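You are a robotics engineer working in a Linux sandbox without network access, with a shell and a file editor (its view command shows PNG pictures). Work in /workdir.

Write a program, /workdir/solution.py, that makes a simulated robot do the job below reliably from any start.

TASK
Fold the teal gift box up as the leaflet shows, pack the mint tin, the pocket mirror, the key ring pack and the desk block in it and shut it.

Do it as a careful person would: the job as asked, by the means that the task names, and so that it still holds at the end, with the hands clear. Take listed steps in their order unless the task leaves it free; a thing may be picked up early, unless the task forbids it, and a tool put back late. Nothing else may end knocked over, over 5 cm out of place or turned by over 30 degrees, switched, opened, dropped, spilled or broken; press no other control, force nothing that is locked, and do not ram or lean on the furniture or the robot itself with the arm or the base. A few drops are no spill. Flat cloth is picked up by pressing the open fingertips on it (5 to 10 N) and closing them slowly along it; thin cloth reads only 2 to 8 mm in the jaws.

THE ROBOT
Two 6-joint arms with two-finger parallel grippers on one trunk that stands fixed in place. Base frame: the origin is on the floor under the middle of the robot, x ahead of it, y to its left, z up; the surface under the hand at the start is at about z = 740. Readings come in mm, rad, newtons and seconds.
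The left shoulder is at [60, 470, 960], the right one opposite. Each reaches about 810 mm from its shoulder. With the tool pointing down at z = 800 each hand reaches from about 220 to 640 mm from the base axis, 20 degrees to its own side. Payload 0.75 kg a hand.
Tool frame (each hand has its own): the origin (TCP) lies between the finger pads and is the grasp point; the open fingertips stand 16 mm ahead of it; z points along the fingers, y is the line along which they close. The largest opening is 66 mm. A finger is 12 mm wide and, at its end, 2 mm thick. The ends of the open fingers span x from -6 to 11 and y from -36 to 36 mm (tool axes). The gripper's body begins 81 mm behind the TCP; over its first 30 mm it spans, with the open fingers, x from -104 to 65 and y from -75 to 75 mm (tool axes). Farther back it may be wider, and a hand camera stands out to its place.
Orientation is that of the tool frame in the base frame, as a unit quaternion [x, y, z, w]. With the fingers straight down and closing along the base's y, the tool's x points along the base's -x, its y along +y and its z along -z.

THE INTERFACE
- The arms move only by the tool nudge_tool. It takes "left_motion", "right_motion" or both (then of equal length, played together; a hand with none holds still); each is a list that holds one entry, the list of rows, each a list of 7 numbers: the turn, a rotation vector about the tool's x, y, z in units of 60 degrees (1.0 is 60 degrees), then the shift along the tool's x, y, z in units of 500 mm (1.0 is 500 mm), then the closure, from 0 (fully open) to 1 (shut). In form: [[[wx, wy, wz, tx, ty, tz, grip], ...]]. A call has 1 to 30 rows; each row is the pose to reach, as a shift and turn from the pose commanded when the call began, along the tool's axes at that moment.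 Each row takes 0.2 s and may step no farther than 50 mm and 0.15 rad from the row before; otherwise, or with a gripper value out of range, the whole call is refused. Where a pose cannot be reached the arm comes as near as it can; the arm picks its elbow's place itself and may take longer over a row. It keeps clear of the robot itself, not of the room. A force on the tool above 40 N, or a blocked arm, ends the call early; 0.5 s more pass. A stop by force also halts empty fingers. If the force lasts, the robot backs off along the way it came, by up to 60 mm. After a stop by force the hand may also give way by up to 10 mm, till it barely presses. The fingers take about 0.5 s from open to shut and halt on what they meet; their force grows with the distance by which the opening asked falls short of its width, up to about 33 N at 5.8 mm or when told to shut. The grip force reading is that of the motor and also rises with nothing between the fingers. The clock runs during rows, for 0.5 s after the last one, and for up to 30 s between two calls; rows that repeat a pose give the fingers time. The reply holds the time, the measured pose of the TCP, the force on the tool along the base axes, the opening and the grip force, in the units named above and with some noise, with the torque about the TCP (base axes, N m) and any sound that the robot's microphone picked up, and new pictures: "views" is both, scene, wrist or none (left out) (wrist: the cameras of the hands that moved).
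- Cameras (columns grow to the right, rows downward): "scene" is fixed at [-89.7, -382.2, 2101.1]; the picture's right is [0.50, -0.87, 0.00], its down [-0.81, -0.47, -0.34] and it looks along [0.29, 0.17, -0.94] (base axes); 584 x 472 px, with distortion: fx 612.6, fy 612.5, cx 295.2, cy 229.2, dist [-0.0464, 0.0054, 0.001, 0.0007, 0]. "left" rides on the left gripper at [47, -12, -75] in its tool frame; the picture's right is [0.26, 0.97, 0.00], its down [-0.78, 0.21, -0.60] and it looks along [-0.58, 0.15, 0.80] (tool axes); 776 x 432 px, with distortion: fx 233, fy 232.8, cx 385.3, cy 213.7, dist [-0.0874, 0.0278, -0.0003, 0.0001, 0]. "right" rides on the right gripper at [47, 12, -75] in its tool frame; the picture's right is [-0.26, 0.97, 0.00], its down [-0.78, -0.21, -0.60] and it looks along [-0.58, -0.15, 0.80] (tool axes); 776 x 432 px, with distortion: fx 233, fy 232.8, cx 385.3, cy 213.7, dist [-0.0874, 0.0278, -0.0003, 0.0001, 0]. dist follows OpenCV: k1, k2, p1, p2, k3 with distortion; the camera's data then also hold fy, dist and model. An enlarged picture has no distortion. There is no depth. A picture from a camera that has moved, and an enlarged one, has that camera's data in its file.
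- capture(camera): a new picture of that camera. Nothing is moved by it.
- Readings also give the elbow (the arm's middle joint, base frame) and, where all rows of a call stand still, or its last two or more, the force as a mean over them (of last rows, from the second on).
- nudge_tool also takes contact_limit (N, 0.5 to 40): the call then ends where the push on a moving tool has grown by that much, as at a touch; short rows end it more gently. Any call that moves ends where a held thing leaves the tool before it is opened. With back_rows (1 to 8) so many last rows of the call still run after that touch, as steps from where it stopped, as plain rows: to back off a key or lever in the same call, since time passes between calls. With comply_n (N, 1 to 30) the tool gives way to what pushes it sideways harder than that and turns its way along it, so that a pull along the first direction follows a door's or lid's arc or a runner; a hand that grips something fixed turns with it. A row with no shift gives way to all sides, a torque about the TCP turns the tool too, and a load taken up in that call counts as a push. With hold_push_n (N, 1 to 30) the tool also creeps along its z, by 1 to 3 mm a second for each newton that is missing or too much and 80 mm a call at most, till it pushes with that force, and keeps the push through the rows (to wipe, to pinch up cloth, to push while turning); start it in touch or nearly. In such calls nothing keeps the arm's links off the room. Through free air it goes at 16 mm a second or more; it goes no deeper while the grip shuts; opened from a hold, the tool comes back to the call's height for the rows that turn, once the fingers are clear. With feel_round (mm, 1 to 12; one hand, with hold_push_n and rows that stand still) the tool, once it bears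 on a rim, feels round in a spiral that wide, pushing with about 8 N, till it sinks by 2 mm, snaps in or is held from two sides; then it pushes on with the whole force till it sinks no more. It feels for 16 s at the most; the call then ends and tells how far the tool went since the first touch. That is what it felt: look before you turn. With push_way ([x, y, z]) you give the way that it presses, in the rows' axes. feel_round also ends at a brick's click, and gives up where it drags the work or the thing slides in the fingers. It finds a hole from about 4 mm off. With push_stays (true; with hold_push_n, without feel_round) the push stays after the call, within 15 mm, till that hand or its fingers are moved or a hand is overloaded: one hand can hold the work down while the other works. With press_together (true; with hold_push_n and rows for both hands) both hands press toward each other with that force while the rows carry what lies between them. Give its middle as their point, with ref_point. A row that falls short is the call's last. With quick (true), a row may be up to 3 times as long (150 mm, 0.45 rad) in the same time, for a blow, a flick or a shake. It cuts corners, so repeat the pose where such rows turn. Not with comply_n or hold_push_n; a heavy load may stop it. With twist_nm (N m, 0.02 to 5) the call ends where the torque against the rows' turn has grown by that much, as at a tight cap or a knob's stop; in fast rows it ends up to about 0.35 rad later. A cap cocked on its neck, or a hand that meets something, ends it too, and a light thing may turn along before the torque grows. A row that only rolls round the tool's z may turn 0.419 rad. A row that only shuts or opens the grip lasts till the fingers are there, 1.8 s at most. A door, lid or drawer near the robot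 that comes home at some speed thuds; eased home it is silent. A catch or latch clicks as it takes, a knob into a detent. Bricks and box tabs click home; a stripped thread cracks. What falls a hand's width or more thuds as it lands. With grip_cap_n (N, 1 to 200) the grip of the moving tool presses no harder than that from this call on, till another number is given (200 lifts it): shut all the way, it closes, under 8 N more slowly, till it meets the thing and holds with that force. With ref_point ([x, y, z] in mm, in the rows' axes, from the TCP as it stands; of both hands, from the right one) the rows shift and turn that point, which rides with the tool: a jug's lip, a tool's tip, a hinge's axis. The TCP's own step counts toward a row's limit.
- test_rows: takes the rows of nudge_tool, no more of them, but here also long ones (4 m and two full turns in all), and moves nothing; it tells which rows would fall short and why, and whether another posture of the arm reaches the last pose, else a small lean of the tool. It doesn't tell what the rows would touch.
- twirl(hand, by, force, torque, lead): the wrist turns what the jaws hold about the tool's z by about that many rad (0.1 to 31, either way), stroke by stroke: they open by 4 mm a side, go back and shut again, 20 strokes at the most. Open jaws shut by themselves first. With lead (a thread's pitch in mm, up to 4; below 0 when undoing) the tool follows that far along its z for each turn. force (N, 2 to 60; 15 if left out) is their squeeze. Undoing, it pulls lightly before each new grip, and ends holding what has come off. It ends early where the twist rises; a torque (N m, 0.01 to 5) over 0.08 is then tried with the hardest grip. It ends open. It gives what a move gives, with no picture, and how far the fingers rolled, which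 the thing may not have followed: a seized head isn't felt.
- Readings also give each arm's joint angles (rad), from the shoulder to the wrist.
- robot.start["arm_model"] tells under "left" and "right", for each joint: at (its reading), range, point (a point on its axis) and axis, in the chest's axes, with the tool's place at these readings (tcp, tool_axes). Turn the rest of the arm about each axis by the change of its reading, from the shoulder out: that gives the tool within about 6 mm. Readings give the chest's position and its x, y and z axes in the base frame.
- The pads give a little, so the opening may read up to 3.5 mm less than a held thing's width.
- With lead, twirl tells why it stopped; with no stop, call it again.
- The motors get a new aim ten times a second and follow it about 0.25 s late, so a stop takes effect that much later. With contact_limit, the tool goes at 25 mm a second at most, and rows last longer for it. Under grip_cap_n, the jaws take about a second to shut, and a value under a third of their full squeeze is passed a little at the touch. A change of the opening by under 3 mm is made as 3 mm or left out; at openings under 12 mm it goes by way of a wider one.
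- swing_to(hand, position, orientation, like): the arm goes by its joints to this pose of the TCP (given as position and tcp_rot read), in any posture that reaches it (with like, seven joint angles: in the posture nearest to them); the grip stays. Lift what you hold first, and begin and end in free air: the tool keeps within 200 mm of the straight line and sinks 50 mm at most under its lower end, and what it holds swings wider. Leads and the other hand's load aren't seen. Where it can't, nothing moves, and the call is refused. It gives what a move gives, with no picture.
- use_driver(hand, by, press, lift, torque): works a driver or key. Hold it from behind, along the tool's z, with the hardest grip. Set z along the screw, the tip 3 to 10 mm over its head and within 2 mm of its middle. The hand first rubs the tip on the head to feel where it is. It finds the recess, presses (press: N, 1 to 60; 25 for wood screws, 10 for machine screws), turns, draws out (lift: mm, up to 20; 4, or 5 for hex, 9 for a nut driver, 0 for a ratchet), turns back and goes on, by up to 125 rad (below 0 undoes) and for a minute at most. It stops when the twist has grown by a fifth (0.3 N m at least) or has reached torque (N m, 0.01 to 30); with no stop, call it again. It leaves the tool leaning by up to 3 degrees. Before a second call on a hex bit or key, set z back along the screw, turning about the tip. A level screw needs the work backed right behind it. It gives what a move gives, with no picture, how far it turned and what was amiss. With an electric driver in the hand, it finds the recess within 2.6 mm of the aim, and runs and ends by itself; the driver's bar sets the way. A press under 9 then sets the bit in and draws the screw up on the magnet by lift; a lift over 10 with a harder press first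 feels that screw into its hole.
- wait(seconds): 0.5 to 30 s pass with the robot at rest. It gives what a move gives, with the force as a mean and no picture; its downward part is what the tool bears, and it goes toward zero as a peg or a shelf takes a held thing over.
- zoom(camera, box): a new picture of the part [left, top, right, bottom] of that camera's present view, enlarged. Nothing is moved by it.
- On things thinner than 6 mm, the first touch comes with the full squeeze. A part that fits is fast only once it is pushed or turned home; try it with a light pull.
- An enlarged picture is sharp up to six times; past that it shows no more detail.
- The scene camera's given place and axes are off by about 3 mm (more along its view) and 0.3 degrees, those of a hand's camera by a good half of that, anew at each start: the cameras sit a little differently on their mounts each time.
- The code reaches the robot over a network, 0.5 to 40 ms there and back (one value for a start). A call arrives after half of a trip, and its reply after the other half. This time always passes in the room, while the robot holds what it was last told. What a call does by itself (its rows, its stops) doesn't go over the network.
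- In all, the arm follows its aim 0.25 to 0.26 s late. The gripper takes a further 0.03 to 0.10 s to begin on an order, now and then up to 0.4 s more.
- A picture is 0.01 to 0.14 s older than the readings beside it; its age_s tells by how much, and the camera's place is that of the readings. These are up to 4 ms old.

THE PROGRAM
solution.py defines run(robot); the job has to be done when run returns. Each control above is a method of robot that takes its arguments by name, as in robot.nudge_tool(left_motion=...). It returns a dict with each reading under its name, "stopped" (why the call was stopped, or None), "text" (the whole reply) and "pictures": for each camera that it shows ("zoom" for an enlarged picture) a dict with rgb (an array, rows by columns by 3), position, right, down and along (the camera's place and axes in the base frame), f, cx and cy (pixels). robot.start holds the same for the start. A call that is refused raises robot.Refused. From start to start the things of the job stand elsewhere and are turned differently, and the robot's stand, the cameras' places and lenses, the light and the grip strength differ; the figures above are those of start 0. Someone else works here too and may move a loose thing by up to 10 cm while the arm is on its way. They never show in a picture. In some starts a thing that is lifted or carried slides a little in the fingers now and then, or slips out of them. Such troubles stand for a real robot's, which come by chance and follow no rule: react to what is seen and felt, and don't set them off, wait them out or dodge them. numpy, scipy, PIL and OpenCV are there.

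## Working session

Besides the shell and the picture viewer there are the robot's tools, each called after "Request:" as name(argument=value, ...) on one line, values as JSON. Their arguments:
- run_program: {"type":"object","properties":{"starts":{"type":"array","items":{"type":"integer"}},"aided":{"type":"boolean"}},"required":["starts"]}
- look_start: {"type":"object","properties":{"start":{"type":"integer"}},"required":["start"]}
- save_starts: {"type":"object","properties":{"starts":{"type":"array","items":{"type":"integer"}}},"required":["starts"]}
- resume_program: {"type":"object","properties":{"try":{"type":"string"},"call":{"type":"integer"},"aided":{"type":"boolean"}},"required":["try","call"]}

Start 0 reads:
time_s: 0.0
left_position: [326.6, 135.7, 996.6]
left_tcp_rot: [0.001, 1.0, 0.009, -0.006]
left_force: [-0.4, 0.2, 0.8]
left_moment: [0.01, 0.02, -0.07]
left_grip_width: 66.0
left_gripper_force: 0.1
left_joint angles: [0.897, 0.258, 0.0, 1.44, 0.0, 1.464, 0.895]
left_elbow: [144.0, 365.0, 1234.9]
right_position: [326.3, -134.1, 988.5]
right_tcp_rot: [-0.003, 1.0, -0.009, -0.006]
right_force: [1.0, 0.2, -1.0]
right_moment: [-0.01, 0.02, 0.0]
right_grip_width: 66.0
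right_gripper_force: 0.1
right_joint angles: [0.901, 0.267, 0.0, 1.457, 0.0, 1.44, 0.895]
right_elbow: [145.3, -362.8, 1234.0]
chest position: [-0.1, -0.1, 960.0]
chest axes: [[1.0, 0.0, 0.0], [0.0, 1.0, 0.0], [0.0, 0.0, 1.0]]
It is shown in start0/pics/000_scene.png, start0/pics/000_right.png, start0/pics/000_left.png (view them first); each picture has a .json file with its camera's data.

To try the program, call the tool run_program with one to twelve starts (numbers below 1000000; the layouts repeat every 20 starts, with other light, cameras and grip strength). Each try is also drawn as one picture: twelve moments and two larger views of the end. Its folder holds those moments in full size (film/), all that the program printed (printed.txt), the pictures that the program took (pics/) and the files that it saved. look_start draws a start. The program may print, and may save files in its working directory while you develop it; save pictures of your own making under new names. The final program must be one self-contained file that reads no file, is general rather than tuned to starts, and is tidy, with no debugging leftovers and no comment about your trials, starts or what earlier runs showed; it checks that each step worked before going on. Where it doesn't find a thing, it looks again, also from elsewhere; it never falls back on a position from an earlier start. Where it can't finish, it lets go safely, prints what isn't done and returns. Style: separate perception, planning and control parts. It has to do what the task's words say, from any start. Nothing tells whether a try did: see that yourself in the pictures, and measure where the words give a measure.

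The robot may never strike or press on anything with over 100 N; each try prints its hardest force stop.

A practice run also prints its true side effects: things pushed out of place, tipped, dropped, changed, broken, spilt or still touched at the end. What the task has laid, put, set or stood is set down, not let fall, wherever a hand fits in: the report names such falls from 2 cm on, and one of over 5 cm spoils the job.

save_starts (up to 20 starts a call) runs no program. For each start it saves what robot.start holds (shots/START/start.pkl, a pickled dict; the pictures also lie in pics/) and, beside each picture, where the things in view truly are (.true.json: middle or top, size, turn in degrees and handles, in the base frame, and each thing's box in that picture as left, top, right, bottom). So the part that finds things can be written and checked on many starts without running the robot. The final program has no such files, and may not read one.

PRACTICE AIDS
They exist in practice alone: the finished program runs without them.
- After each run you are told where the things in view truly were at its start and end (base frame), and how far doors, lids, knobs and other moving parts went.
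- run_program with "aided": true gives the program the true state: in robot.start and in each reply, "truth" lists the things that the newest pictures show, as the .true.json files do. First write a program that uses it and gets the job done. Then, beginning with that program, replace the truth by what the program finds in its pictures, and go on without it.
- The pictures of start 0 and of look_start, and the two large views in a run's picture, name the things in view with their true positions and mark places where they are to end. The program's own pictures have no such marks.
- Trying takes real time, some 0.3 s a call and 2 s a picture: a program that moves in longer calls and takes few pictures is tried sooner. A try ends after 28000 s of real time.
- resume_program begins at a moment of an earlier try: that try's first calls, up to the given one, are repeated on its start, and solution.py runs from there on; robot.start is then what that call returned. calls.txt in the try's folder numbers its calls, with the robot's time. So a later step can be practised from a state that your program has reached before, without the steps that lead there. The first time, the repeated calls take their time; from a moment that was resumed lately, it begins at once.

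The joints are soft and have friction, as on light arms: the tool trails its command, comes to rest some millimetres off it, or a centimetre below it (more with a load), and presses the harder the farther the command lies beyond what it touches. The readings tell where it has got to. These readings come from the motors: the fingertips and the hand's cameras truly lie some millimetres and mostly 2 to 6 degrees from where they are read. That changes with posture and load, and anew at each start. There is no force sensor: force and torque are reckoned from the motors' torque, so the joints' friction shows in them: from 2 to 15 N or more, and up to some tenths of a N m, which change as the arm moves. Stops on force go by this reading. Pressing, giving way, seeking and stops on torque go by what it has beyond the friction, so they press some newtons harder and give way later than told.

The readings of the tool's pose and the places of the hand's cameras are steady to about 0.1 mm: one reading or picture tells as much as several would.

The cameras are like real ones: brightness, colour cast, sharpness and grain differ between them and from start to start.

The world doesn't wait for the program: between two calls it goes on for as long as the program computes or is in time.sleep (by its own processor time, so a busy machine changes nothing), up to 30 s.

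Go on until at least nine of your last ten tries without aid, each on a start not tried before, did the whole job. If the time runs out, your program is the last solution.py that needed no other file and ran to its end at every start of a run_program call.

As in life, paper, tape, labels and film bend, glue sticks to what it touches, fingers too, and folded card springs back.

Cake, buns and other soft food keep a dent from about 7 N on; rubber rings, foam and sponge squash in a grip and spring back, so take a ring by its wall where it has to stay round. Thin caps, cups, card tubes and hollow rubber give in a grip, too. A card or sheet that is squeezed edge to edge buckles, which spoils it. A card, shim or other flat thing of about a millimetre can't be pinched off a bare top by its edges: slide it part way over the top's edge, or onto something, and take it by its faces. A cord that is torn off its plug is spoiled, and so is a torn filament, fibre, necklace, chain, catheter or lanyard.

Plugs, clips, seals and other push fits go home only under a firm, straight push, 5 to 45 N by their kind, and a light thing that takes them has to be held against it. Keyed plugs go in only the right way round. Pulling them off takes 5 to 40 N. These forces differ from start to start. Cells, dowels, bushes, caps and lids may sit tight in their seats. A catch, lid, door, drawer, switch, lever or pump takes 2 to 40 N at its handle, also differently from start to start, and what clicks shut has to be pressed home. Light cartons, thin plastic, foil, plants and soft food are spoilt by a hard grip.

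```bash
cd /workdir; ls -laR . | head -50; cat start0/pics/*.json; nproc; free -g
```

```text
.:
total 16
drwxr-xr-x  4 agent agent 4096 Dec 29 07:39 .
drwxr-xr-x 22 root  root  4096 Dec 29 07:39 ..
drwxr-xr-x  2 agent agent 4096 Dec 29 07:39 pics
drwxr-xr-x  3 agent agent 4096 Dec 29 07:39 start0

./pics:
total 8
drwxr-xr-x 2 agent agent 4096 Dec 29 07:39 .
drwxr-xr-x 4 agent agent 4096 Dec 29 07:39 ..

./start0:
total 12
drwxr-xr-x 3 agent agent 4096 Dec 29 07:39 .
drwxr-xr-x 4 agent agent 4096 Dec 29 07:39 ..
drwxr-xr-x 2 agent agent 4096 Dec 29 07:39 pics

./start0/pics:
total 1348
drwxr-xr-x 2 agent agent   4096 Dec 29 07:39 .
drwxr-xr-x 3 agent agent   4096 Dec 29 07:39 ..
-rw-r--r-- 1 agent agent    274 Jan  1  1970 000_left.json
-rw-r--r-- 1 agent agent 518906 Jan  1  1970 000_left.png
-rw-r--r-- 1 agent agent    277 Jan  1  1970 000_right.json
-rw-r--r-- 1 agent agent 409092 Jan  1  1970 000_right.png
-rw-r--r-- 1 agent agent    272 Jan  1  1970 000_scene.json
-rw-r--r-- 1 agent agent 428008 Jan  1  1970 000_scene.png
{"position": [280.0, 120.9, 1072.1], "right": [-0.2533, 0.9672, 0.0197], "down": [0.7835, 0.1932, 0.5906], "along": [0.5674, 0.165, -0.8068], "f": 233.0, "cx": 385.3, "cy": 213.7, "fy": 232.8, "dist": [-0.0874, 0.0278, -0.0003, 0.0001, 0], "model": "radial", "age_s": 0.045}{"position": [280.2, -121.2, 1064.2], "right": [0.2511, 0.9677, -0.0199], "down": [0.7841, -0.1912, 0.5905], "along": [0.5677, -0.164, -0.8068], "f": 233.0, "cx": 385.3, "cy": 213.7, "fy": 232.8, "dist": [-0.0874, 0.0278, -0.0003, 0.0001, 0], "model": "radial", "age_s": 0.032}{"position": [-89.7, -382.2, 2101.1], "right": [0.4994, -0.8664, 0.0], "down": [-0.815, -0.4697, -0.3393], "along": [0.294, 0.1695, -0.9407], "f": 612.6, "cx": 295.2, "cy": 229.2, "fy": 612.5, "dist": [-0.0464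, 0.0054, 0.001, 0.0007, 0], "model": "radial", "age_s": 0.021}2
               total        used        free      shared  buff/cache   available
Mem:               3           0           3           0           0           3
Swap:              0           0           0
```

View /workdir/start0/pics/000_scene.png

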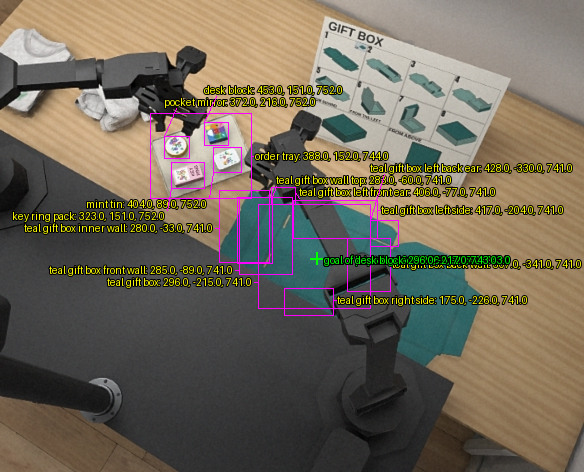

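View /workdir/start0/pics/000_right.png

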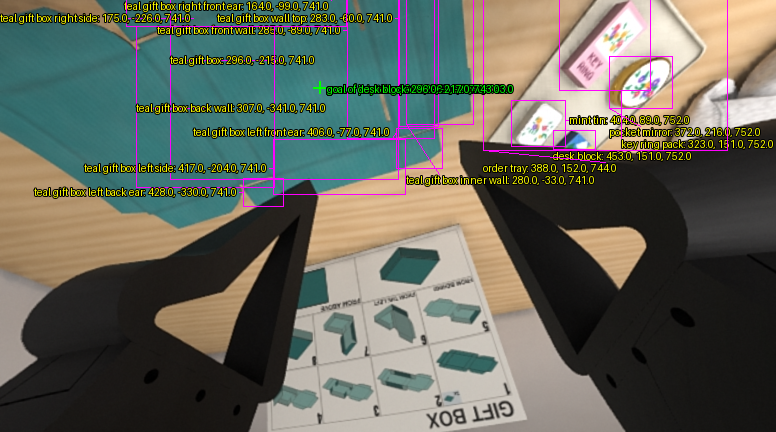

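View /workdir/start0/pics/000_left.png

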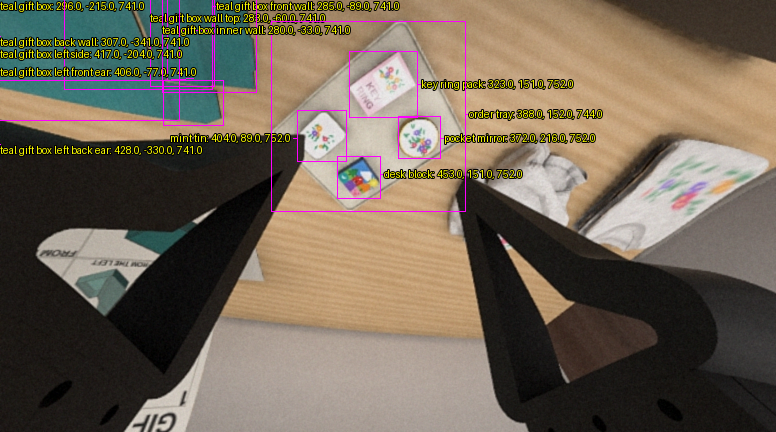

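Request:
save_starts(starts=[0,1,2,3,4,5,6,7,8,9,10,11,12,13,14,15,16,17,18,19])

```text
shots/0: start.pkl, pics/000_scene.true.json, pics/000_right.true.json, pics/000_left.true.json
shots/1: start.pkl, pics/000_scene.true.json, pics/000_right.true.json, pics/000_left.true.json
shots/2: start.pkl, pics/000_scene.true.json, pics/000_right.true.json, pics/000_left.true.json
shots/3: start.pkl, pics/000_scene.true.json, pics/000_right.true.json, pics/000_left.true.json
shots/4: start.pkl, pics/000_scene.true.json, pics/000_right.true.json, pics/000_left.true.json
shots/5: start.pkl, pics/000_scene.true.json, pics/000_right.true.json, pics/000_left.true.json
shots/6: start.pkl, pics/000_scene.true.json, pics/000_right.true.json, pics/000_left.true.json
shots/7: start.pkl, pics/000_scene.true.json, pics/000_right.true.json, pics/000_left.true.json
shots/8: start.pkl, pics/000_scene.true.json, pics/000_right.true.json, pics/000_left.true.json
shots/9: start.pkl, pics/000_scene.true.json, pics/000_right.true.json, pics/000_left.true.json
shots/10: start.pkl, pics/000_scene.true.json, pics/000_right.true.json, pics/000_left.true.json
shots/11: start.pkl, pics/000_scene.true.json, pics/000_right.true.json, pics/000_left.true.json
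shots/12: start.pkl, pics/000_scene.true.json, pics/000_right.true.json, pics/000_left.true.json
shots/13: start.pkl, pics/000_scene.true.json, pics/000_right.true.json, pics/000_left.true.json
shots/14: start.pkl, pics/000_scene.true.json, pics/000_right.true.json, pics/000_left.true.json
shots/15: start.pkl, pics/000_scene.true.json, pics/000_right.true.json, pics/000_left.true.json
shots/16: start.pkl, pics/000_scene.true.json, pics/000_right.true.json, pics/000_left.true.json
shots/17: start.pkl, pics/000_scene.true.json, pics/000_right.true.json, pics/000_left.true.json
shots/18: start.pkl, pics/000_scene.true.json, pics/000_right.true.json, pics/000_left.true.json
shots/19: start.pkl, pics/000_scene.true.json, pics/000_right.true.json, pics/000_left.true.json
```

Request:
look_start(start=1)

```text
time_s: 0.0
left_position: [331.5, 121.3, 980.2]
left_tcp_rot: [0.002, 1.0, 0.009, -0.007]
left_force: [0.6, 0.3, 1.1]
left_moment: [0.0, 0.01, 0.02]
left_grip_width: 65.9
left_gripper_force: 0.1
left_joint angles: [0.909, 0.318, 0.0, 1.41, 0.0, 1.438, 0.904]
left_elbow: [152.1, 352.1, 1225.9]
right_position: [373.7, -185.2, 988.5]
right_tcp_rot: [-0.002, 1.0, -0.007, -0.008]
right_force: [0.3, -0.6, 0.5]
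right_moment: [0.02, 0.02, 0.01]
right_grip_width: 65.9
right_gripper_force: 0.1
right_joint angles: [0.737, 0.25, 0.0, 1.482, 0.0, 1.433, 0.731]
right_elbow: [158.1, -381.1, 1236.1]
chest position: [0.0, 0.0, 959.9]
chest axes: [[1.0, 0.0004, 0.0], [-0.0004, 1.0, 0.0], [0.0, 0.0, 1.0]]
pictures: runs/002_start1/pics/000_scene.png, runs/002_start1/pics/000_right.png, runs/002_start1/pics/000_left.png
```

```bash
cd /workdir; cat shots/0/pics/000_scene.true.json; echo; python3 -c "
import pickle
d=pickle.load(open('shots/0/start.pkl','rb'))
for k,v in d.items():
    if k=='pictures':
        for c,p in v.items(): print(c,{a:(b.shape if hasattr(b,'shape') else b) for a,b in p.items()})
    else: print(k,repr(v))
"; python3 -c "import cv2,scipy,numpy,sys;print(cv2.__version__,scipy.__version__,numpy.__version__,sys.version)"; pip list 2>/dev/null
```

```text
{"time_s": 0.0, "things": [{"name": "teal gift box", "centre": [296.0, -215.0, 741.0], "size": [193.0, 203.0, 3.0], "yaw": -175.0, "tilt": 0, "foot_top_z": [740.0, 743.0], "box": [258, 204, 370, 308]}, {"name": "mint tin", "centre": [404.0, 89.0, 752.0], "size": [44.0, 59.0, 17.0], "yaw": 54.0, "tilt": 0, "foot_top_z": [744.0, 761.0], "box": [213, 147, 241, 172]}, {"name": "teal gift box inside", "top": [296.0, -217.0, 743.0], "size": [166.0, 166.0], "yaw": -175.0}, {"name": "pocket mirror", "centre": [372.0, 216.0, 752.0], "size": [56.0, 56.0, 16.0], "yaw": 71.0, "tilt": 0, "foot_top_z": [744.0, 760.0], "box": [164, 136, 189, 158]}, {"name": "key ring pack", "centre": [323.0, 151.0, 752.0], "size": [42.0, 70.0, 17.0], "yaw": 48.0, "tilt": 0, "foot_top_z": [744.0, 761.0], "box": [171, 162, 204, 188]}, {"name": "desk block", "centre": [453.0, 151.0, 752.0], "size": [46.0, 46.0, 17.0], "yaw": 47.0, "tilt": 0, "foot_top_z":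 [744.0, 761.0], "box": [204, 122, 228, 145]}, {"name": "teal gift box front wall", "centre": [285.0, -89.0, 741.0], "moves": "turns", "axis": [1.0, 0.09, 0.0], "pivot": [287.0, -114.0, 741.0], "now": -0.0, "shut_open": [90.0, 0.0], "box": [239, 197, 292, 274]}, {"name": "teal gift box wall top", "centre": [283.0, -60.0, 741.0], "moves": "turns", "axis": [1.0, 0.09, 0.0], "pivot": [283.0, -64.0, 741.0], "now": -0.0, "shut_open": [90.0, 0.0], "box": [237, 197, 272, 263]}, {"name": "order tray", "centre": [388.0, 152.0, 744.0], "size": [170.0, 220.0, 8.0], "yaw": 51.0, "tilt": 0, "foot_top_z": [740.0, 748.0], "box": [150, 113, 251, 198]}, {"name": "teal gift box left front ear", "centre": [406.0, -77.0, 741.0], "handles": [[394.0, -56.0, 741.0]], "moves": "turns", "axis": [1.0, 0.09, 0.0], "pivot": [409.0, -106.0, 741.0], "now": -0.0, "shut_open": [90.0, 0.0], "box": [271, 187, 295, 204]}, {"name": "teal gift box inner wall", "centre": [280.0, -33.0, 741.0], "handles": [[279.0, -16.0, 741.0]], "moves": "turns", "axis": [1.0, 0.09, 0.0], "pivot": [282.0, -57.0, 741.0], "now": 0.0, "shut_open": [90.0, 0.0], "box": [219, 190, 269, 262]}, {"name": "teal gift box left side", "centre": [417.0, -204.0, 741.0], "moves": "turns", "axis": [0.09, -1.0, 0.0], "pivot": [392.0, -206.0, 741.0], "now": 0.0, "shut_open": [90.0, 0.0], "box": [293, 200, 377, 238]}, {"name": "teal gift box right front ear", "centre": [164.0, -99.0, 741.0], "handles": [[166.0, -76.0, 741.0]], "moves": "turns", "axis": [1.0, 0.09, 0.0], "pivot": [166.0, -128.0, 741.0], "now": -0.0, "shut_open": [90.0, 0.0]}, {"name": "teal gift box right side", "centre": [175.0, -226.0, 741.0], "moves": "turns", "axis": [-0.09, 1.0, 0.0], "pivot": [200.0, -223.0, 741.0], "now": 0.0, "shut_open": [90.0, 0.0], "box": [284, 288, 333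, 315]}, {"name": "teal gift box back wall", "centre": [307.0, -341.0, 741.0], "moves": "turns", "axis": [-1.0, -0.09, 0.0], "pivot": [305.0, -316.0, 741.0], "now": -0.0, "shut_open": [90.0, 0.0], "box": [347, 238, 390, 291]}, {"name": "teal gift box left back ear", "centre": [428.0, -330.0, 741.0], "handles": [[420.0, -352.0, 741.0]], "moves": "turns", "axis": [-1.0, -0.09, 0.0], "pivot": [427.0, -302.0, 741.0], "now": 0.0, "shut_open": [90.0, 0.0], "box": [370, 220, 398, 246]}]}
stopped None
text 'time_s: 0.0\nleft_position: [326.6, 135.7, 996.6]\nleft_tcp_rot: [0.001, 1.0, 0.009, -0.006]\nleft_force: [-0.4, 0.2, 0.8]\nleft_moment: [0.01, 0.02, -0.07]\nleft_grip_width: 66.0\nleft_gripper_force: 0.1\nleft_joint angles: [0.897, 0.258, 0.0, 1.44, 0.0, 1.464, 0.895]\nleft_elbow: [144.0, 365.0, 1234.9]\nright_position: [326.3, -134.1, 988.5]\nright_tcp_rot: [-0.003, 1.0, -0.009, -0.006]\nright_force: [1.0, 0.2, -1.0]\nright_moment: [-0.01, 0.02, 0.0]\nright_grip_width: 66.0\nright_gripper_force: 0.1\nright_joint angles: [0.901, 0.267, 0.0, 1.457, 0.0, 1.44, 0.895]\nright_elbow: [145.3, -362.8, 1234.0]\nchest position: [-0.1, -0.1, 960.0]\nchest axes: [[1.0, 0.0, 0.0], [0.0, 1.0, 0.0], [0.0, 0.0, 1.0]]'
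time_s 0.0
left_position [326.6, 135.7, 996.6]
left_tcp_rot [0.001, 1.0, 0.009, -0.006]
left_force [-0.4, 0.2, 0.8]
left_moment [0.01, 0.02, -0.07]
left_grip_width 66.0
left_gripper_force 0.1
left_joint angles [0.897, 0.258, 0.0, 1.44, 0.0, 1.464, 0.895]
left_elbow [144.0, 365.0, 1234.9]
right_position [326.3, -134.1, 988.5]
right_tcp_rot [-0.003, 1.0, -0.009, -0.006]
right_force [1.0, 0.2, -1.0]
right_moment [-0.01, 0.02, 0.0]
right_grip_width 66.0
right_gripper_force 0.1
right_joint angles [0.901, 0.267, 0.0, 1.457, 0.0, 1.44, 0.895]
right_elbow [145.3, -362.8, 1234.0]
chest position [-0.1, -0.1, 960.0]
chest axes [[1.0, 0.0, 0.0], [0.0, 1.0, 0.0], [0.0, 0.0, 1.0]]
scene {'position': (3,), 'right': (3,), 'down': (3,), 'along': (3,), 'f': 612.6, 'cx': 295.2, 'cy': 229.2, 'fy': 612.5, 'dist': (5,), 'model': 'radial', 'age_s': 0.021, 'rgb': (472, 584, 3)}
right {'position': (3,), 'right': (3,), 'down': (3,), 'along': (3,), 'f': 233.0, 'cx': 385.3, 'cy': 213.7, 'fy': 232.8, 'dist': (5,), 'model': 'radial', 'age_s': 0.032, 'rgb': (432, 776, 3)}
left {'position': (3,), 'right': (3,), 'down': (3,), 'along': (3,), 'f': 233.0, 'cx': 385.3, 'cy': 213.7, 'fy': 232.8, 'dist': (5,), 'model': 'radial', 'age_s': 0.045, 'rgb': (432, 776, 3)}
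arm_model {'left': {'at': [0.89797, 0.25901, 0.0, 1.44042, 0.00017, 1.46416, 0.89448], 'range': [[-3.05433, 3.05433], [-1.81514, 1.22173], [0.0, 0.0], [0.03491, 3.10669], [-3.05433, 3.05433], [-1.8326, 2.19911], [-3.05433, 3.05433]], 'point': [[60.0, 470.0, -48.0], [60.0, 470.0, 0.0], [60.0, 470.0, 0.0], [143.8, 364.9, 274.7], [267.4, 209.8, 249.1], [329.2, 132.2, 236.3], [327.8, 134.0, 131.5]], 'axis': [[0.0, 0.0, -1.0], [0.782, 0.6232, 0.0], [0.0, 0.0, 0.0], [0.782, 0.6232, 0.0], [-0.6181, 0.7756, 0.1283], [0.782, 0.6232, -0.0001], [0.0137, -0.017, 0.9998]], 'slides': [False, False, False, False, False, False, False], 'tcp': [326.5, 135.6, 36.6], 'tool_axes': [[-0.9999, 0.0025, 0.013], [0.0027, 0.9999, 0.017], [-0.0129, 0.017, -0.9998]]}, 'right': {'at': [0.90059, 0.26669, 0.0, 1.45665, -0.00017, 1.44042, 0.895], 'range': [[-3.05433, 3.05433], [-1.81514, 1.22173], [0.0, 0.0], [0.03491, 3.10669], [-3.05433, 3.05433], [-1.8326, 2.19911], [-3.05433, 3.05433]], 'point': [[60.0, -470.0, -48.1], [60.0, -470.0, 0.0], [60.0, -470.0, 0.0], [144.8, -363.0, 273.7], [267.6, -208.1, 243.3], [329.0, -130.6, 228.2], [327.5, -132.5, 123.4]], 'axis': [[0.0, 0.0, 1.0], [-0.7837, 0.6211, 0.0], [0.0, 0.0, 0.0], [-0.7837, 0.6211, 0.0], [0.6139, 0.7746, -0.1518], [-0.7837, 0.6211, -0.0002], [-0.0136, -0.0175, -0.9998]], 'slides': [False, False, False, False, False, False, False], 'tcp': [326.3, -134.1, 28.5], 'tool_axes': [[-0.9999, -0.0047, 0.0129], [-0.0049, 0.9998, -0.0174], [-0.0128, -0.0175, -0.9998]]}}
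4.12.0 1.16.1 2.3.5 3.13.15 (main, Aug  5 2026, 12:25:43) [GCC 15.3.0]
```

```bash
cd /workdir; python3 -c "
from PIL import Image
for k in range(2):
    W=Image.new('RGB',(584*3,472*3))
    for i in range(9):
        W.paste(Image.open(f'shots/{k*9+i}/pics/000_scene.png'),(584*(i%3),472*(i//3)))
    W.save(f'pics/m{k}.png')
"
```

```text
(no output)
```

View /workdir/pics/m0.png

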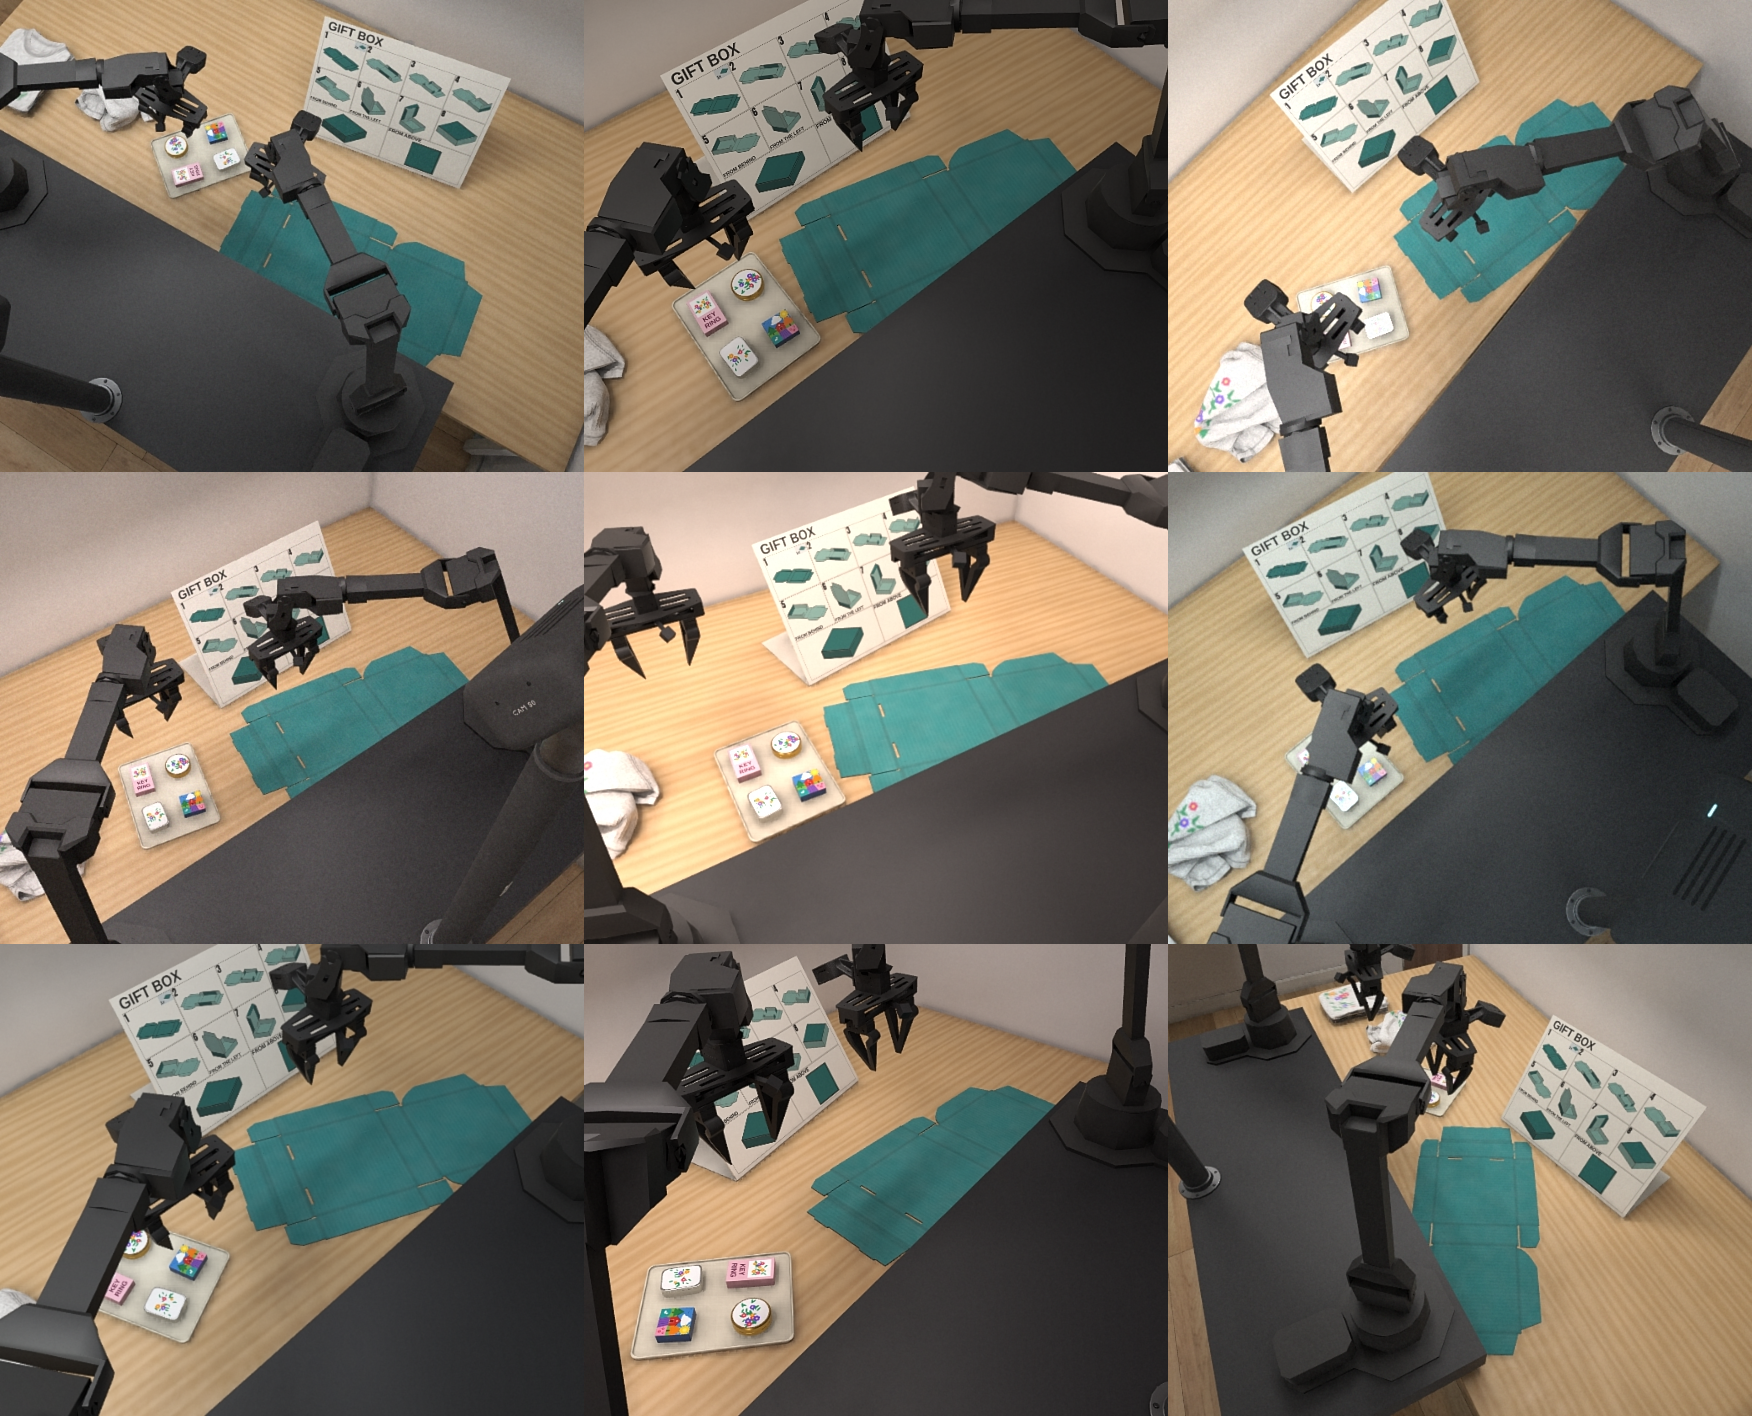

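```bash
cd /workdir; python3 -c "
import json,pickle,glob
for s in range(20):
    T={}
    for c in ['scene','left','right']:
        for t in json.load(open(f'shots/{s}/pics/000_{c}.true.json'))['things']: T[t['name']]=t
    d=pickle.load(open(f'shots/{s}/start.pkl','rb'))
    b=T['teal gift box']
    print(s,'box',b['centre'],b['size'],b['yaw'],'cam',d['pictures']['scene']['position'],d['pictures']['scene']['f'],'chest',d['chest position'],'sh',d['arm_model']['left']['point'][1])
    for n in ['order tray','mint tin','pocket mirror','key ring pack','desk block']:
        if n in T: print('     ',n,T[n]['centre'],T[n]['size'],T[n]['yaw'])
    print('     ',[k.replace('teal gift box ','') for k in T if k not in ['order tray','mint tin','pocket mirror','key ring pack','desk block']])
"
```

```text
0 box [296.0, -215.0, 741.0] [193.0, 203.0, 3.0] -175.0 cam [ -89.7 -382.2 2101.1] 612.6 chest [-0.1, -0.1, 960.0] sh [60.0, 470.0, 0.0]
      order tray [388.0, 152.0, 744.0] [170.0, 220.0, 8.0] 51.0
      mint tin [404.0, 89.0, 752.0] [44.0, 59.0, 17.0] 54.0
      pocket mirror [372.0, 216.0, 752.0] [56.0, 56.0, 16.0] 71.0
      key ring pack [323.0, 151.0, 752.0] [42.0, 70.0, 17.0] 48.0
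      desk block [453.0, 151.0, 752.0] [46.0, 46.0, 17.0] 47.0
      ['teal gift box', 'inside', 'front wall', 'wall top', 'left front ear', 'inner wall', 'left side', 'right front ear', 'right side', 'back wall', 'left back ear']
1 box [315.0, -196.0, 741.0] [193.0, 203.0, 3.0] 167.0 cam [ -72.6  169.4 1626. ] 554.1 chest [0.0, 0.0, 959.9] sh [60.0, 470.0, 0.0]
      order tray [350.0, 120.0, 744.0] [170.0, 220.0, 8.0] -90.0
      mint tin [298.0, 160.0, 752.0] [44.0, 59.0, 17.0] -87.0
      pocket mirror [402.0, 80.0, 752.0] [56.0, 56.0, 16.0] -70.0
      key ring pack [400.0, 162.0, 752.0] [42.0, 70.0, 17.0] -93.0
      desk block [298.0, 80.0, 752.0] [46.0, 46.0, 17.0] -94.0
      ['teal gift box', 'inside', 'left side', 'front wall', 'left front ear', 'inner wall', 'wall top', 'gift box leaflet', 'back wall', 'left back ear', 'right side']
2 box [350.0, -127.0, 741.0] [193.0, 203.0, 3.0] 167.0 cam [ 204.5  139.7 1795.2] 471.9 chest [-0.2, 0.1, 960.0] sh [60.0, 470.0, 0.0]
      order tray [434.0, 244.0, 744.0] [170.0, 220.0, 8.0] -33.0
      mint tin [372.0, 222.0, 752.0] [44.0, 59.0, 17.0] -30.0
      pocket mirror [496.0, 267.0, 752.0] [56.0, 56.0, 16.0] -13.0
      key ring pack [425.0, 309.0, 752.0] [42.0, 70.0, 17.0] -36.0
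      desk block [440.0, 179.0, 752.0] [46.0, 46.0, 17.0] -37.0
      ['teal gift box', 'inside', 'front wall', 'wall top', 'inner wall', 'right front ear', 'right side', 'left front ear', 'left side', 'back wall', 'right back ear']
3 box [319.0, -169.0, 741.0] [193.0, 203.0, 3.0] 170.0 cam [-310.   396.6 1889.3] 612.6 chest [0.1, -0.0, 960.2] sh [60.0, 470.0, 0.0]
      order tray [390.0, 212.0, 744.0] [170.0, 220.0, 8.0] -103.0
      mint tin [349.0, 263.0, 752.0] [44.0, 59.0, 17.0] -100.0
      pocket mirror [431.0, 161.0, 752.0] [56.0, 56.0, 16.0] -83.0
      key ring pack [448.0, 241.0, 752.0] [42.0, 70.0, 17.0] -106.0
      desk block [330.0, 185.0, 752.0] [46.0, 46.0, 17.0] -107.0
      ['teal gift box', 'inside', 'front wall', 'wall top', 'inner wall', 'left front ear', 'right front ear', 'left side', 'right side', 'back wall', 'gift box leaflet']
4 box [328.0, -100.0, 741.0] [193.0, 203.0, 3.0] 165.0 cam [-248.2  338.9 1494.7] 532.0 chest [-0.0, 0.0, 960.0] sh [60.0, 470.0, 0.0]
      order tray [350.0, 220.0, 744.0] [170.0, 220.0, 8.0] -90.0
      mint tin [298.0, 260.0, 752.0] [44.0, 59.0, 17.0] -87.0
      pocket mirror [402.0, 180.0, 752.0] [56.0, 56.0, 16.0] -70.0
      key ring pack [400.0, 262.0, 752.0] [42.0, 70.0, 17.0] -93.0
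      desk block [298.0, 180.0, 752.0] [46.0, 46.0, 17.0] -94.0
      ['teal gift box', 'inside', 'white printed t-shirt', 'right side', 'front wall', 'right front ear', 'wall top', 'inner wall', 'back wall', 'right back ear', 'left side']
5 box [289.0, -190.0, 741.0] [193.0, 203.0, 3.0] 170.0 cam [ -35.   177.5 2061.7] 612.6 chest [0.1, 0.0, 959.9] sh [60.0, 470.0, 0.0]
      order tray [350.0, 170.0, 744.0] [170.0, 220.0, 8.0] -90.0
      mint tin [298.0, 210.0, 752.0] [44.0, 59.0, 17.0] -87.0
      pocket mirror [402.0, 130.0, 752.0] [56.0, 56.0, 16.0] -70.0
      key ring pack [400.0, 212.0, 752.0] [42.0, 70.0, 17.0] -93.0
      desk block [298.0, 130.0, 752.0] [46.0, 46.0, 17.0] -94.0
      ['teal gift box', 'inside', 'left side', 'left front ear', 'front wall', 'left back ear', 'wall top', 'back wall', 'inner wall', 'right side', 'gift box leaflet']
6 box [385.0, -257.0, 741.0] [193.0, 203.0, 3.0] 156.0 cam [ -40.1  265.1 1618.5] 586.0 chest [0.1, -0.2, 960.1] sh [60.0, 470.0, 0.0]
      order tray [438.0, 153.0, 744.0] [170.0, 220.0, 8.0] -63.0
      mint tin [374.0, 165.0, 752.0] [44.0, 59.0, 17.0] -60.0
      pocket mirror [503.0, 141.0, 752.0] [56.0, 56.0, 16.0] -43.0
      key ring pack [464.0, 213.0, 752.0] [42.0, 70.0, 17.0] -66.0
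      desk block [410.0, 94.0, 752.0] [46.0, 46.0, 17.0] -67.0
      ['teal gift box', 'inside', 'front wall', 'left side', 'wall top', 'left front ear', 'inner wall', 'right side', 'right front ear', 'back wall', 'left back ear']
7 box [307.0, -256.0, 741.0] [193.0, 203.0, 3.0] 175.0 cam [-141.3  451.1 1425.1] 590.2 chest [-0.2, 0.1, 959.8] sh [60.0, 470.0, 0.0]
      order tray [384.0, 165.0, 744.0] [170.0, 220.0, 8.0] 136.0
      mint tin [449.0, 175.0, 752.0] [44.0, 59.0, 17.0] 139.0
      pocket mirror [319.0, 155.0, 752.0] [56.0, 56.0, 16.0] 156.0
      key ring pack [380.0, 100.0, 752.0] [42.0, 70.0, 17.0] 133.0
      desk block [391.0, 230.0, 752.0] [46.0, 46.0, 17.0] 132.0
      ['teal gift box', 'inside', 'left side', 'front wall', 'left front ear', 'wall top', 'inner wall', 'right side', 'back wall', 'right front ear', 'left back ear']
8 box [359.0, -234.0, 741.0] [193.0, 203.0, 3.0] 151.0 cam [  35.9 -775.4 1597.8] 440.0 chest [-0.1, 0.1, 959.9] sh [60.0, 470.0, 0.0]
      order tray [393.0, 162.0, 744.0] [170.0, 220.0, 8.0] -143.0
      mint tin [393.0, 227.0, 752.0] [44.0, 59.0, 17.0] -140.0
      pocket mirror [393.0, 96.0, 752.0] [56.0, 56.0, 16.0] -123.0
      key ring pack [457.0, 147.0, 752.0] [42.0, 70.0, 17.0] -146.0
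      desk block [330.0, 179.0, 752.0] [46.0, 46.0, 17.0] -147.0
      ['teal gift box', 'inside', 'right side', 'right front ear', 'front wall', 'wall top', 'inner wall', 'right back ear', 'back wall', 'left side', 'left front ear']
9 box [290.0, -250.0, 741.0] [193.0, 203.0, 3.0] -162.0 cam [-107.9 -418.7 2123. ] 612.6 chest [0.0, 0.2, 960.1] sh [60.0, 470.0, 0.0]
      order tray [350.0, 120.0, 744.0] [170.0, 220.0, 8.0] -90.0
      mint tin [298.0, 160.0, 752.0] [44.0, 59.0, 17.0] -87.0
      pocket mirror [402.0, 80.0, 752.0] [56.0, 56.0, 16.0] -70.0
      key ring pack [400.0, 162.0, 752.0] [42.0, 70.0, 17.0] -93.0
      desk block [298.0, 80.0, 752.0] [46.0, 46.0, 17.0] -94.0
      ['teal gift box', 'inside', 'left side', 'left front ear', 'front wall', 'left back ear', 'wall top', 'back wall', 'gift box leaflet', 'inner wall', 'right side']
10 box [406.0, -191.0, 741.0] [193.0, 203.0, 3.0] 162.0 cam [ 235.9 -208.  1830.6] 416.0 chest [-0.0, -0.1, 960.0] sh [60.0, 470.0, 0.0]
      order tray [480.0, 217.0, 744.0] [170.0, 220.0, 8.0] -13.0
      mint tin [429.0, 176.0, 752.0] [44.0, 59.0, 17.0] -10.0
      pocket mirror [531.0, 258.0, 752.0] [56.0, 56.0, 16.0] 7.0
      key ring pack [451.0, 276.0, 752.0] [42.0, 70.0, 17.0] -16.0
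      desk block [507.0, 157.0, 752.0] [46.0, 46.0, 17.0] -17.0
      ['teal gift box', 'inside', 'right side', 'right front ear', 'front wall', 'wall top', 'inner wall', 'right back ear', 'back wall', 'white printed t-shirt', 'left side']
11 box [404.0, -222.0, 741.0] [193.0, 203.0, 3.0] 163.0 cam [  15.4 -483.3 2065.7] 608.6 chest [0.0, -0.0, 960.0] sh [60.0, 470.0, 0.0]
      order tray [443.0, 123.0, 744.0] [170.0, 220.0, 8.0] -80.0
      mint tin [385.0, 153.0, 752.0] [44.0, 59.0, 17.0] -77.0
      pocket mirror [502.0, 93.0, 752.0] [56.0, 56.0, 16.0] -60.0
      key ring pack [485.0, 173.0, 752.0] [42.0, 70.0, 17.0] -83.0
      desk block [399.0, 74.0, 752.0] [46.0, 46.0, 17.0] -84.0
      ['teal gift box', 'inside', 'right side', 'front wall', 'right front ear', 'wall top', 'back wall', 'inner wall', 'left side', 'right back ear', 'left front ear']
12 box [363.0, -276.0, 741.0] [193.0, 203.0, 3.0] 180.0 cam [  91.  -277.5 1829.8] 468.6 chest [-0.3, 0.1, 960.0] sh [60.0, 470.0, 0.0]
      order tray [367.0, 120.0, 744.0] [170.0, 220.0, 8.0] 95.0
      mint tin [422.0, 84.0, 752.0] [44.0, 59.0, 17.0] 98.0
      pocket mirror [312.0, 155.0, 752.0] [56.0, 56.0, 16.0] 115.0
      key ring pack [320.0, 74.0, 752.0] [42.0, 70.0, 17.0] 92.0
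      desk block [415.0, 164.0, 752.0] [46.0, 46.0, 17.0] 91.0
      ['teal gift box', 'inside', 'front wall', 'wall top', 'inner wall', 'right front ear', 'right side', 'left front ear', 'left side', 'white printed t-shirt', 'back wall']
13 box [417.0, -102.0, 741.0] [193.0, 203.0, 3.0] 159.0 cam [ 142.7 -589.4 1630.5] 418.1 chest [0.1, -0.1, 960.1] sh [60.0, 470.0, 0.0]
      order tray [450.0, 220.0, 744.0] [170.0, 220.0, 8.0] -90.0
      mint tin [398.0, 260.0, 752.0] [44.0, 59.0, 17.0] -87.0
      pocket mirror [502.0, 180.0, 752.0] [56.0, 56.0, 16.0] -70.0
      key ring pack [500.0, 262.0, 752.0] [42.0, 70.0, 17.0] -93.0
      desk block [398.0, 180.0, 752.0] [46.0, 46.0, 17.0] -94.0
      ['teal gift box', 'inside', 'right front ear', 'inner wall', 'right side', 'wall top', 'right back ear', 'back wall', 'front wall', 'left side', 'left back ear']
14 box [384.0, -36.0, 741.0] [193.0, 203.0, 3.0] -177.0 cam [ 290.8  347.5 1752.6] 526.5 chest [0.1, 0.0, 960.0] sh [60.0, 470.0, 0.0]
      order tray [400.0, 270.0, 744.0] [170.0, 220.0, 8.0] -90.0
      mint tin [348.0, 310.0, 752.0] [44.0, 59.0, 17.0] -87.0
      pocket mirror [452.0, 230.0, 752.0] [56.0, 56.0, 16.0] -70.0
      key ring pack [450.0, 312.0, 752.0] [42.0, 70.0, 17.0] -93.0
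      desk block [348.0, 230.0, 752.0] [46.0, 46.0, 17.0] -94.0
      ['teal gift box', 'inside', 'right side', 'right front ear', 'front wall', 'right back ear', 'wall top', 'white printed t-shirt', 'back wall', 'inner wall', 'left side']
15 box [377.0, -240.0, 741.0] [193.0, 203.0, 3.0] -164.0 cam [-372.3  573.2 1632.2] 612.6 chest [0.0, 0.0, 960.0] sh [60.0, 470.0, 0.0]
      order tray [349.0, 87.0, 744.0] [170.0, 220.0, 8.0] -89.0
      mint tin [297.0, 126.0, 752.0] [44.0, 59.0, 17.0] -86.0
      pocket mirror [402.0, 48.0, 752.0] [56.0, 56.0, 16.0] -69.0
      key ring pack [399.0, 130.0, 752.0] [42.0, 70.0, 17.0] -92.0
      desk block [298.0, 46.0, 752.0] [46.0, 46.0, 17.0] -93.0
      ['teal gift box', 'inside', 'inner wall', 'front wall', 'wall top', 'right front ear', 'left front ear', 'right side', 'left side', 'white printed t-shirt', 'back wall']
16 box [347.0, -155.0, 741.0] [193.0, 203.0, 3.0] 168.0 cam [ 154.6 -409.9 1772.4] 441.5 chest [-0.0, 0.0, 960.1] sh [60.0, 470.0, 0.0]
      order tray [326.0, 209.0, 744.0] [170.0, 220.0, 8.0] -173.0
      mint tin [359.0, 266.0, 752.0] [44.0, 59.0, 17.0] -170.0
      pocket mirror [292.0, 153.0, 752.0] [56.0, 56.0, 16.0] -153.0
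      key ring pack [373.0, 165.0, 752.0] [42.0, 70.0, 17.0] -176.0
      desk block [280.0, 256.0, 752.0] [46.0, 46.0, 17.0] -177.0
      ['teal gift box', 'inside', 'front wall', 'wall top', 'right side', 'right front ear', 'inner wall', 'left side', 'left front ear', 'back wall', 'right back ear']
17 box [373.0, -258.0, 741.0] [193.0, 203.0, 3.0] -179.0 cam [   9.1 -302.4 2116.1] 612.6 chest [0.1, -0.0, 960.1] sh [60.0, 470.0, 0.0]
      order tray [420.0, 87.0, 744.0] [170.0, 220.0, 8.0] -108.0
      mint tin [383.0, 142.0, 752.0] [44.0, 59.0, 17.0] -105.0
      pocket mirror [457.0, 33.0, 752.0] [56.0, 56.0, 16.0] -88.0
      key ring pack [481.0, 112.0, 752.0] [42.0, 70.0, 17.0] -111.0
      desk block [358.0, 65.0, 752.0] [46.0, 46.0, 17.0] -112.0
      ['teal gift box', 'inside', 'right side', 'front wall', 'back wall', 'inner wall', 'right front ear', 'wall top', 'left side', 'right back ear', 'left front ear']
18 box [305.0, -254.0, 741.0] [193.0, 203.0, 3.0] 178.0 cam [  97.6 -251.7 1833. ] 550.0 chest [-0.0, 0.0, 960.1] sh [60.0, 470.0, 0.0]
      order tray [400.0, 149.0, 744.0] [170.0, 220.0, 8.0] -14.0
      mint tin [348.0, 108.0, 752.0] [44.0, 59.0, 17.0] -11.0
      pocket mirror [451.0, 190.0, 752.0] [56.0, 56.0, 16.0] 6.0
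      key ring pack [371.0, 207.0, 752.0] [42.0, 70.0, 17.0] -17.0
      desk block [426.0, 89.0, 752.0] [46.0, 46.0, 17.0] -18.0
      ['teal gift box', 'inside', 'left side', 'front wall', 'left front ear', 'wall top', 'inner wall', 'back wall', 'right side', 'left back ear', 'right front ear']
19 box [384.0, -186.0, 741.0] [193.0, 203.0, 3.0] -168.0 cam [ 117.3 -335.6 1832.5] 507.4 chest [0.0, -0.0, 960.0] sh [60.0, 470.0, 0.0]
      order tray [350.0, 170.0, 744.0] [170.0, 220.0, 8.0] -90.0
      mint tin [298.0, 210.0, 752.0] [44.0, 59.0, 17.0] -87.0
      pocket mirror [402.0, 130.0, 752.0] [56.0, 56.0, 16.0] -70.0
      key ring pack [400.0, 212.0, 752.0] [42.0, 70.0, 17.0] -93.0
      desk block [298.0, 130.0, 752.0] [46.0, 46.0, 17.0] -94.0
      ['teal gift box', 'inside', 'front wall', 'right side', 'right front ear', 'wall top', 'inner wall', 'left side', 'left front ear', 'back wall', 'right back ear']
```

```bash
cd /workdir; cat > solution.py <<'E'
from PIL import Image
def run(robot):
    r=robot.zoom(camera='scene',box=[300,10,520,190])
    print(r['text']); print({k:v for k,v in r['pictures']['zoom'].items() if k!='rgb'}, r['pictures']['zoom']['rgb'].shape)
    for b in ([315,20,410,95],[395,50,510,130],[305,65,400,150],[385,95,495,190]):
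        robot.zoom(camera='scene',box=b)
    robot.zoom(camera='right',box=[260,220,540,432])
E
```

```text
(no output)
```

Request:
run_program(starts=[0], aided=true)

```text
start 0: the program ran to its end; ended at 0 s after 6 calls; force stops 0; side effects: none; picture: runs/003_start0/film.png
truly, at the start (base frame, mm): teal gift box middle [296.0, -215.0, 741.0], turned -175.0 degrees; mint tin middle [404.0, 89.0, 752.0], turned 54.0 degrees; teal gift box inside top [296.0, -217.0, 743.0], turned -175.0 degrees; pocket mirror middle [372.0, 216.0, 752.0], turned 71.0 degrees; key ring pack middle [323.0, 151.0, 752.0], turned 48.0 degrees; desk block middle [453.0, 151.0, 752.0], turned 47.0 degrees; teal gift box front wall middle [285.0, -89.0, 741.0], turned to -0.0 degrees (shut 90.0, open 0.0); teal gift box wall top middle [283.0, -60.0, 741.0], turned to -0.0 degrees (shut 90.0, open 0.0); order tray middle [388.0, 152.0, 744.0], turned 51.0 degrees; teal gift box left front ear middle [406.0, -77.0, 741.0], turned to -0.0 degrees (shut 90.0, open 0.0); teal gift box inner wall middle [280.0, -33.0, 741.0], turned to 0.0 degrees (shut 90.0, open 0.0); teal gift box left side middle [417.0, -204.0, 741.0], turned to 0.0 degrees (shut 90.0, open 0.0); teal gift box right front ear middle [164.0, -99.0, 741.0], turned to -0.0 degrees (shut 90.0, open 0.0); teal gift box right side middle [175.0, -226.0, 741.0], turned to 0.0 degrees (shut 90.0, open 0.0); teal gift box back wall middle [307.0, -341.0, 741.0], turned to -0.0 degrees (shut 90.0, open 0.0); teal gift box left back ear middle [428.0, -330.0, 741.0], turned to 0.0 degrees (shut 90.0, open 0.0)
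truly, at the end (base frame, mm): teal gift box middle [296.0, -215.0, 741.0], turned -175.0 degrees; mint tin middle [404.0, 89.0, 752.0], turned 54.0 degrees; teal gift box inside top [296.0, -217.0, 743.0], turned -175.0 degrees; pocket mirror middle [372.0, 216.0, 752.0], turned 71.0 degrees; key ring pack middle [323.0, 151.0, 752.0], turned 48.0 degrees; desk block middle [453.0, 151.0, 752.0], turned 47.0 degrees; teal gift box front wall middle [285.0, -89.0, 741.0], turned to -0.0 degrees (shut 90.0, open 0.0); teal gift box wall top middle [283.0, -60.0, 741.0], turned to -0.0 degrees (shut 90.0, open 0.0); order tray middle [388.0, 152.0, 744.0], turned 51.0 degrees; teal gift box left front ear middle [406.0, -77.0, 741.0], turned to -0.0 degrees (shut 90.0, open 0.0); teal gift box inner wall middle [280.0, -33.0, 741.0], turned to 0.0 degrees (shut 90.0, open 0.0); teal gift box left side middle [417.0, -204.0, 741.0], turned to 0.0 degrees (shut 90.0, open 0.0); teal gift box right front ear middle [164.0, -99.0, 741.0], turned to -0.0 degrees (shut 90.0, open 0.0); teal gift box right side middle [175.0, -226.0, 741.0], turned to 0.0 degrees (shut 90.0, open 0.0); teal gift box back wall middle [307.0, -341.0, 741.0], turned to -0.0 degrees (shut 90.0, open 0.0); teal gift box left back ear middle [428.0, -330.0, 741.0], turned to 0.0 degrees (shut 90.0, open 0.0)
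truly, parts that move: teal gift box front wall turns from 90 (shut) to 0 (open) degrees: -0 at the start, -0 to -0 on the way, -0 at the end; teal gift box wall top turns from 90 (shut) to 0 (open) degrees: -0 at the start, -0 to -0 on the way, -0 at the end; teal gift box left front ear turns from 90 (shut) to 0 (open) degrees: -0 at the start, -0 to -0 on the way, -0 at the end; teal gift box inner wall turns from 90 (shut) to 0 (open) degrees: 0 at the start, 0 to 0 on the way, 0 at the end; teal gift box left side turns from 90 (shut) to 0 (open) degrees: 0 at the start, 0 to 0 on the way, 0 at the end; teal gift box right front ear turns from 90 (shut) to 0 (open) degrees: -0 at the start, -0 to -0 on the way, -0 at the end; teal gift box right side turns from 90 (shut) to 0 (open) degrees: 0 at the start, 0 to 0 on the way, 0 at the end; teal gift box back wall turns from 90 (shut) to 0 (open) degrees: -0 at the start, -0 to -0 on the way, -0 at the end
2.60 times; it has an f, cx and cy of its own
{'position': array([ -89.7, -382.2, 2101.1]), 'right': array([ 0.4994, -0.8664,  0.    ]), 'down': array([-0.815 , -0.4697, -0.3393]), 'along': array([ 0.294 ,  0.1695, -0.9407]), 'f': 1590.2, 'cx': -9.6, 'cy': 576.6, 'age_s': 0.038} (475, 584, 3)
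```

```bash
cd /workdir; ls runs/003_start0 runs/003_start0/*; cat runs/003_start0/calls.txt; python3 -c "
from PIL import Image
import glob
fs=sorted(glob.glob('runs/003_start0/pics/*zoom*.png'))
print(fs)
W=Image.new('RGB',(584*3+200,480*2))
for i,f in enumerate(fs):
    W.paste(Image.open(f),(584*(i%3),480*(i//3)))
W.save('pics/m.png')
"
```

```text
runs/003_start0/calls.txt
runs/003_start0/film.png
runs/003_start0/printed.txt
runs/003_start0/solution.py

runs/003_start0:
calls.txt
film
film.png
pics
printed.txt
solution.py

runs/003_start0/film:
00_0s.png
01_0s.png
02_0s.png
03_0s.png
04_0s.png
05_0s.png
06_0s.png
07_0s.png
08_0s.png
09_0s.png
10_0s.png
11_0s.png

runs/003_start0/pics:
000_left.json
000_left.png
000_right.json
000_right.png
000_scene.json
000_scene.png
001_zoom.json
001_zoom.png
002_zoom.json
002_zoom.png
003_zoom.json
003_zoom.png
004_zoom.json
004_zoom.png
005_zoom.json
005_zoom.png
006_zoom.json
006_zoom.png
1 0.1 s zoom
2 0.1 s zoom
3 0.1 s zoom
4 0.1 s zoom
5 0.2 s zoom
6 0.2 s zoom
['runs/003_start0/pics/001_zoom.png', 'runs/003_start0/pics/002_zoom.png', 'runs/003_start0/pics/003_zoom.png', 'runs/003_start0/pics/004_zoom.png', 'runs/003_start0/pics/005_zoom.png', 'runs/003_start0/pics/006_zoom.png']
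```

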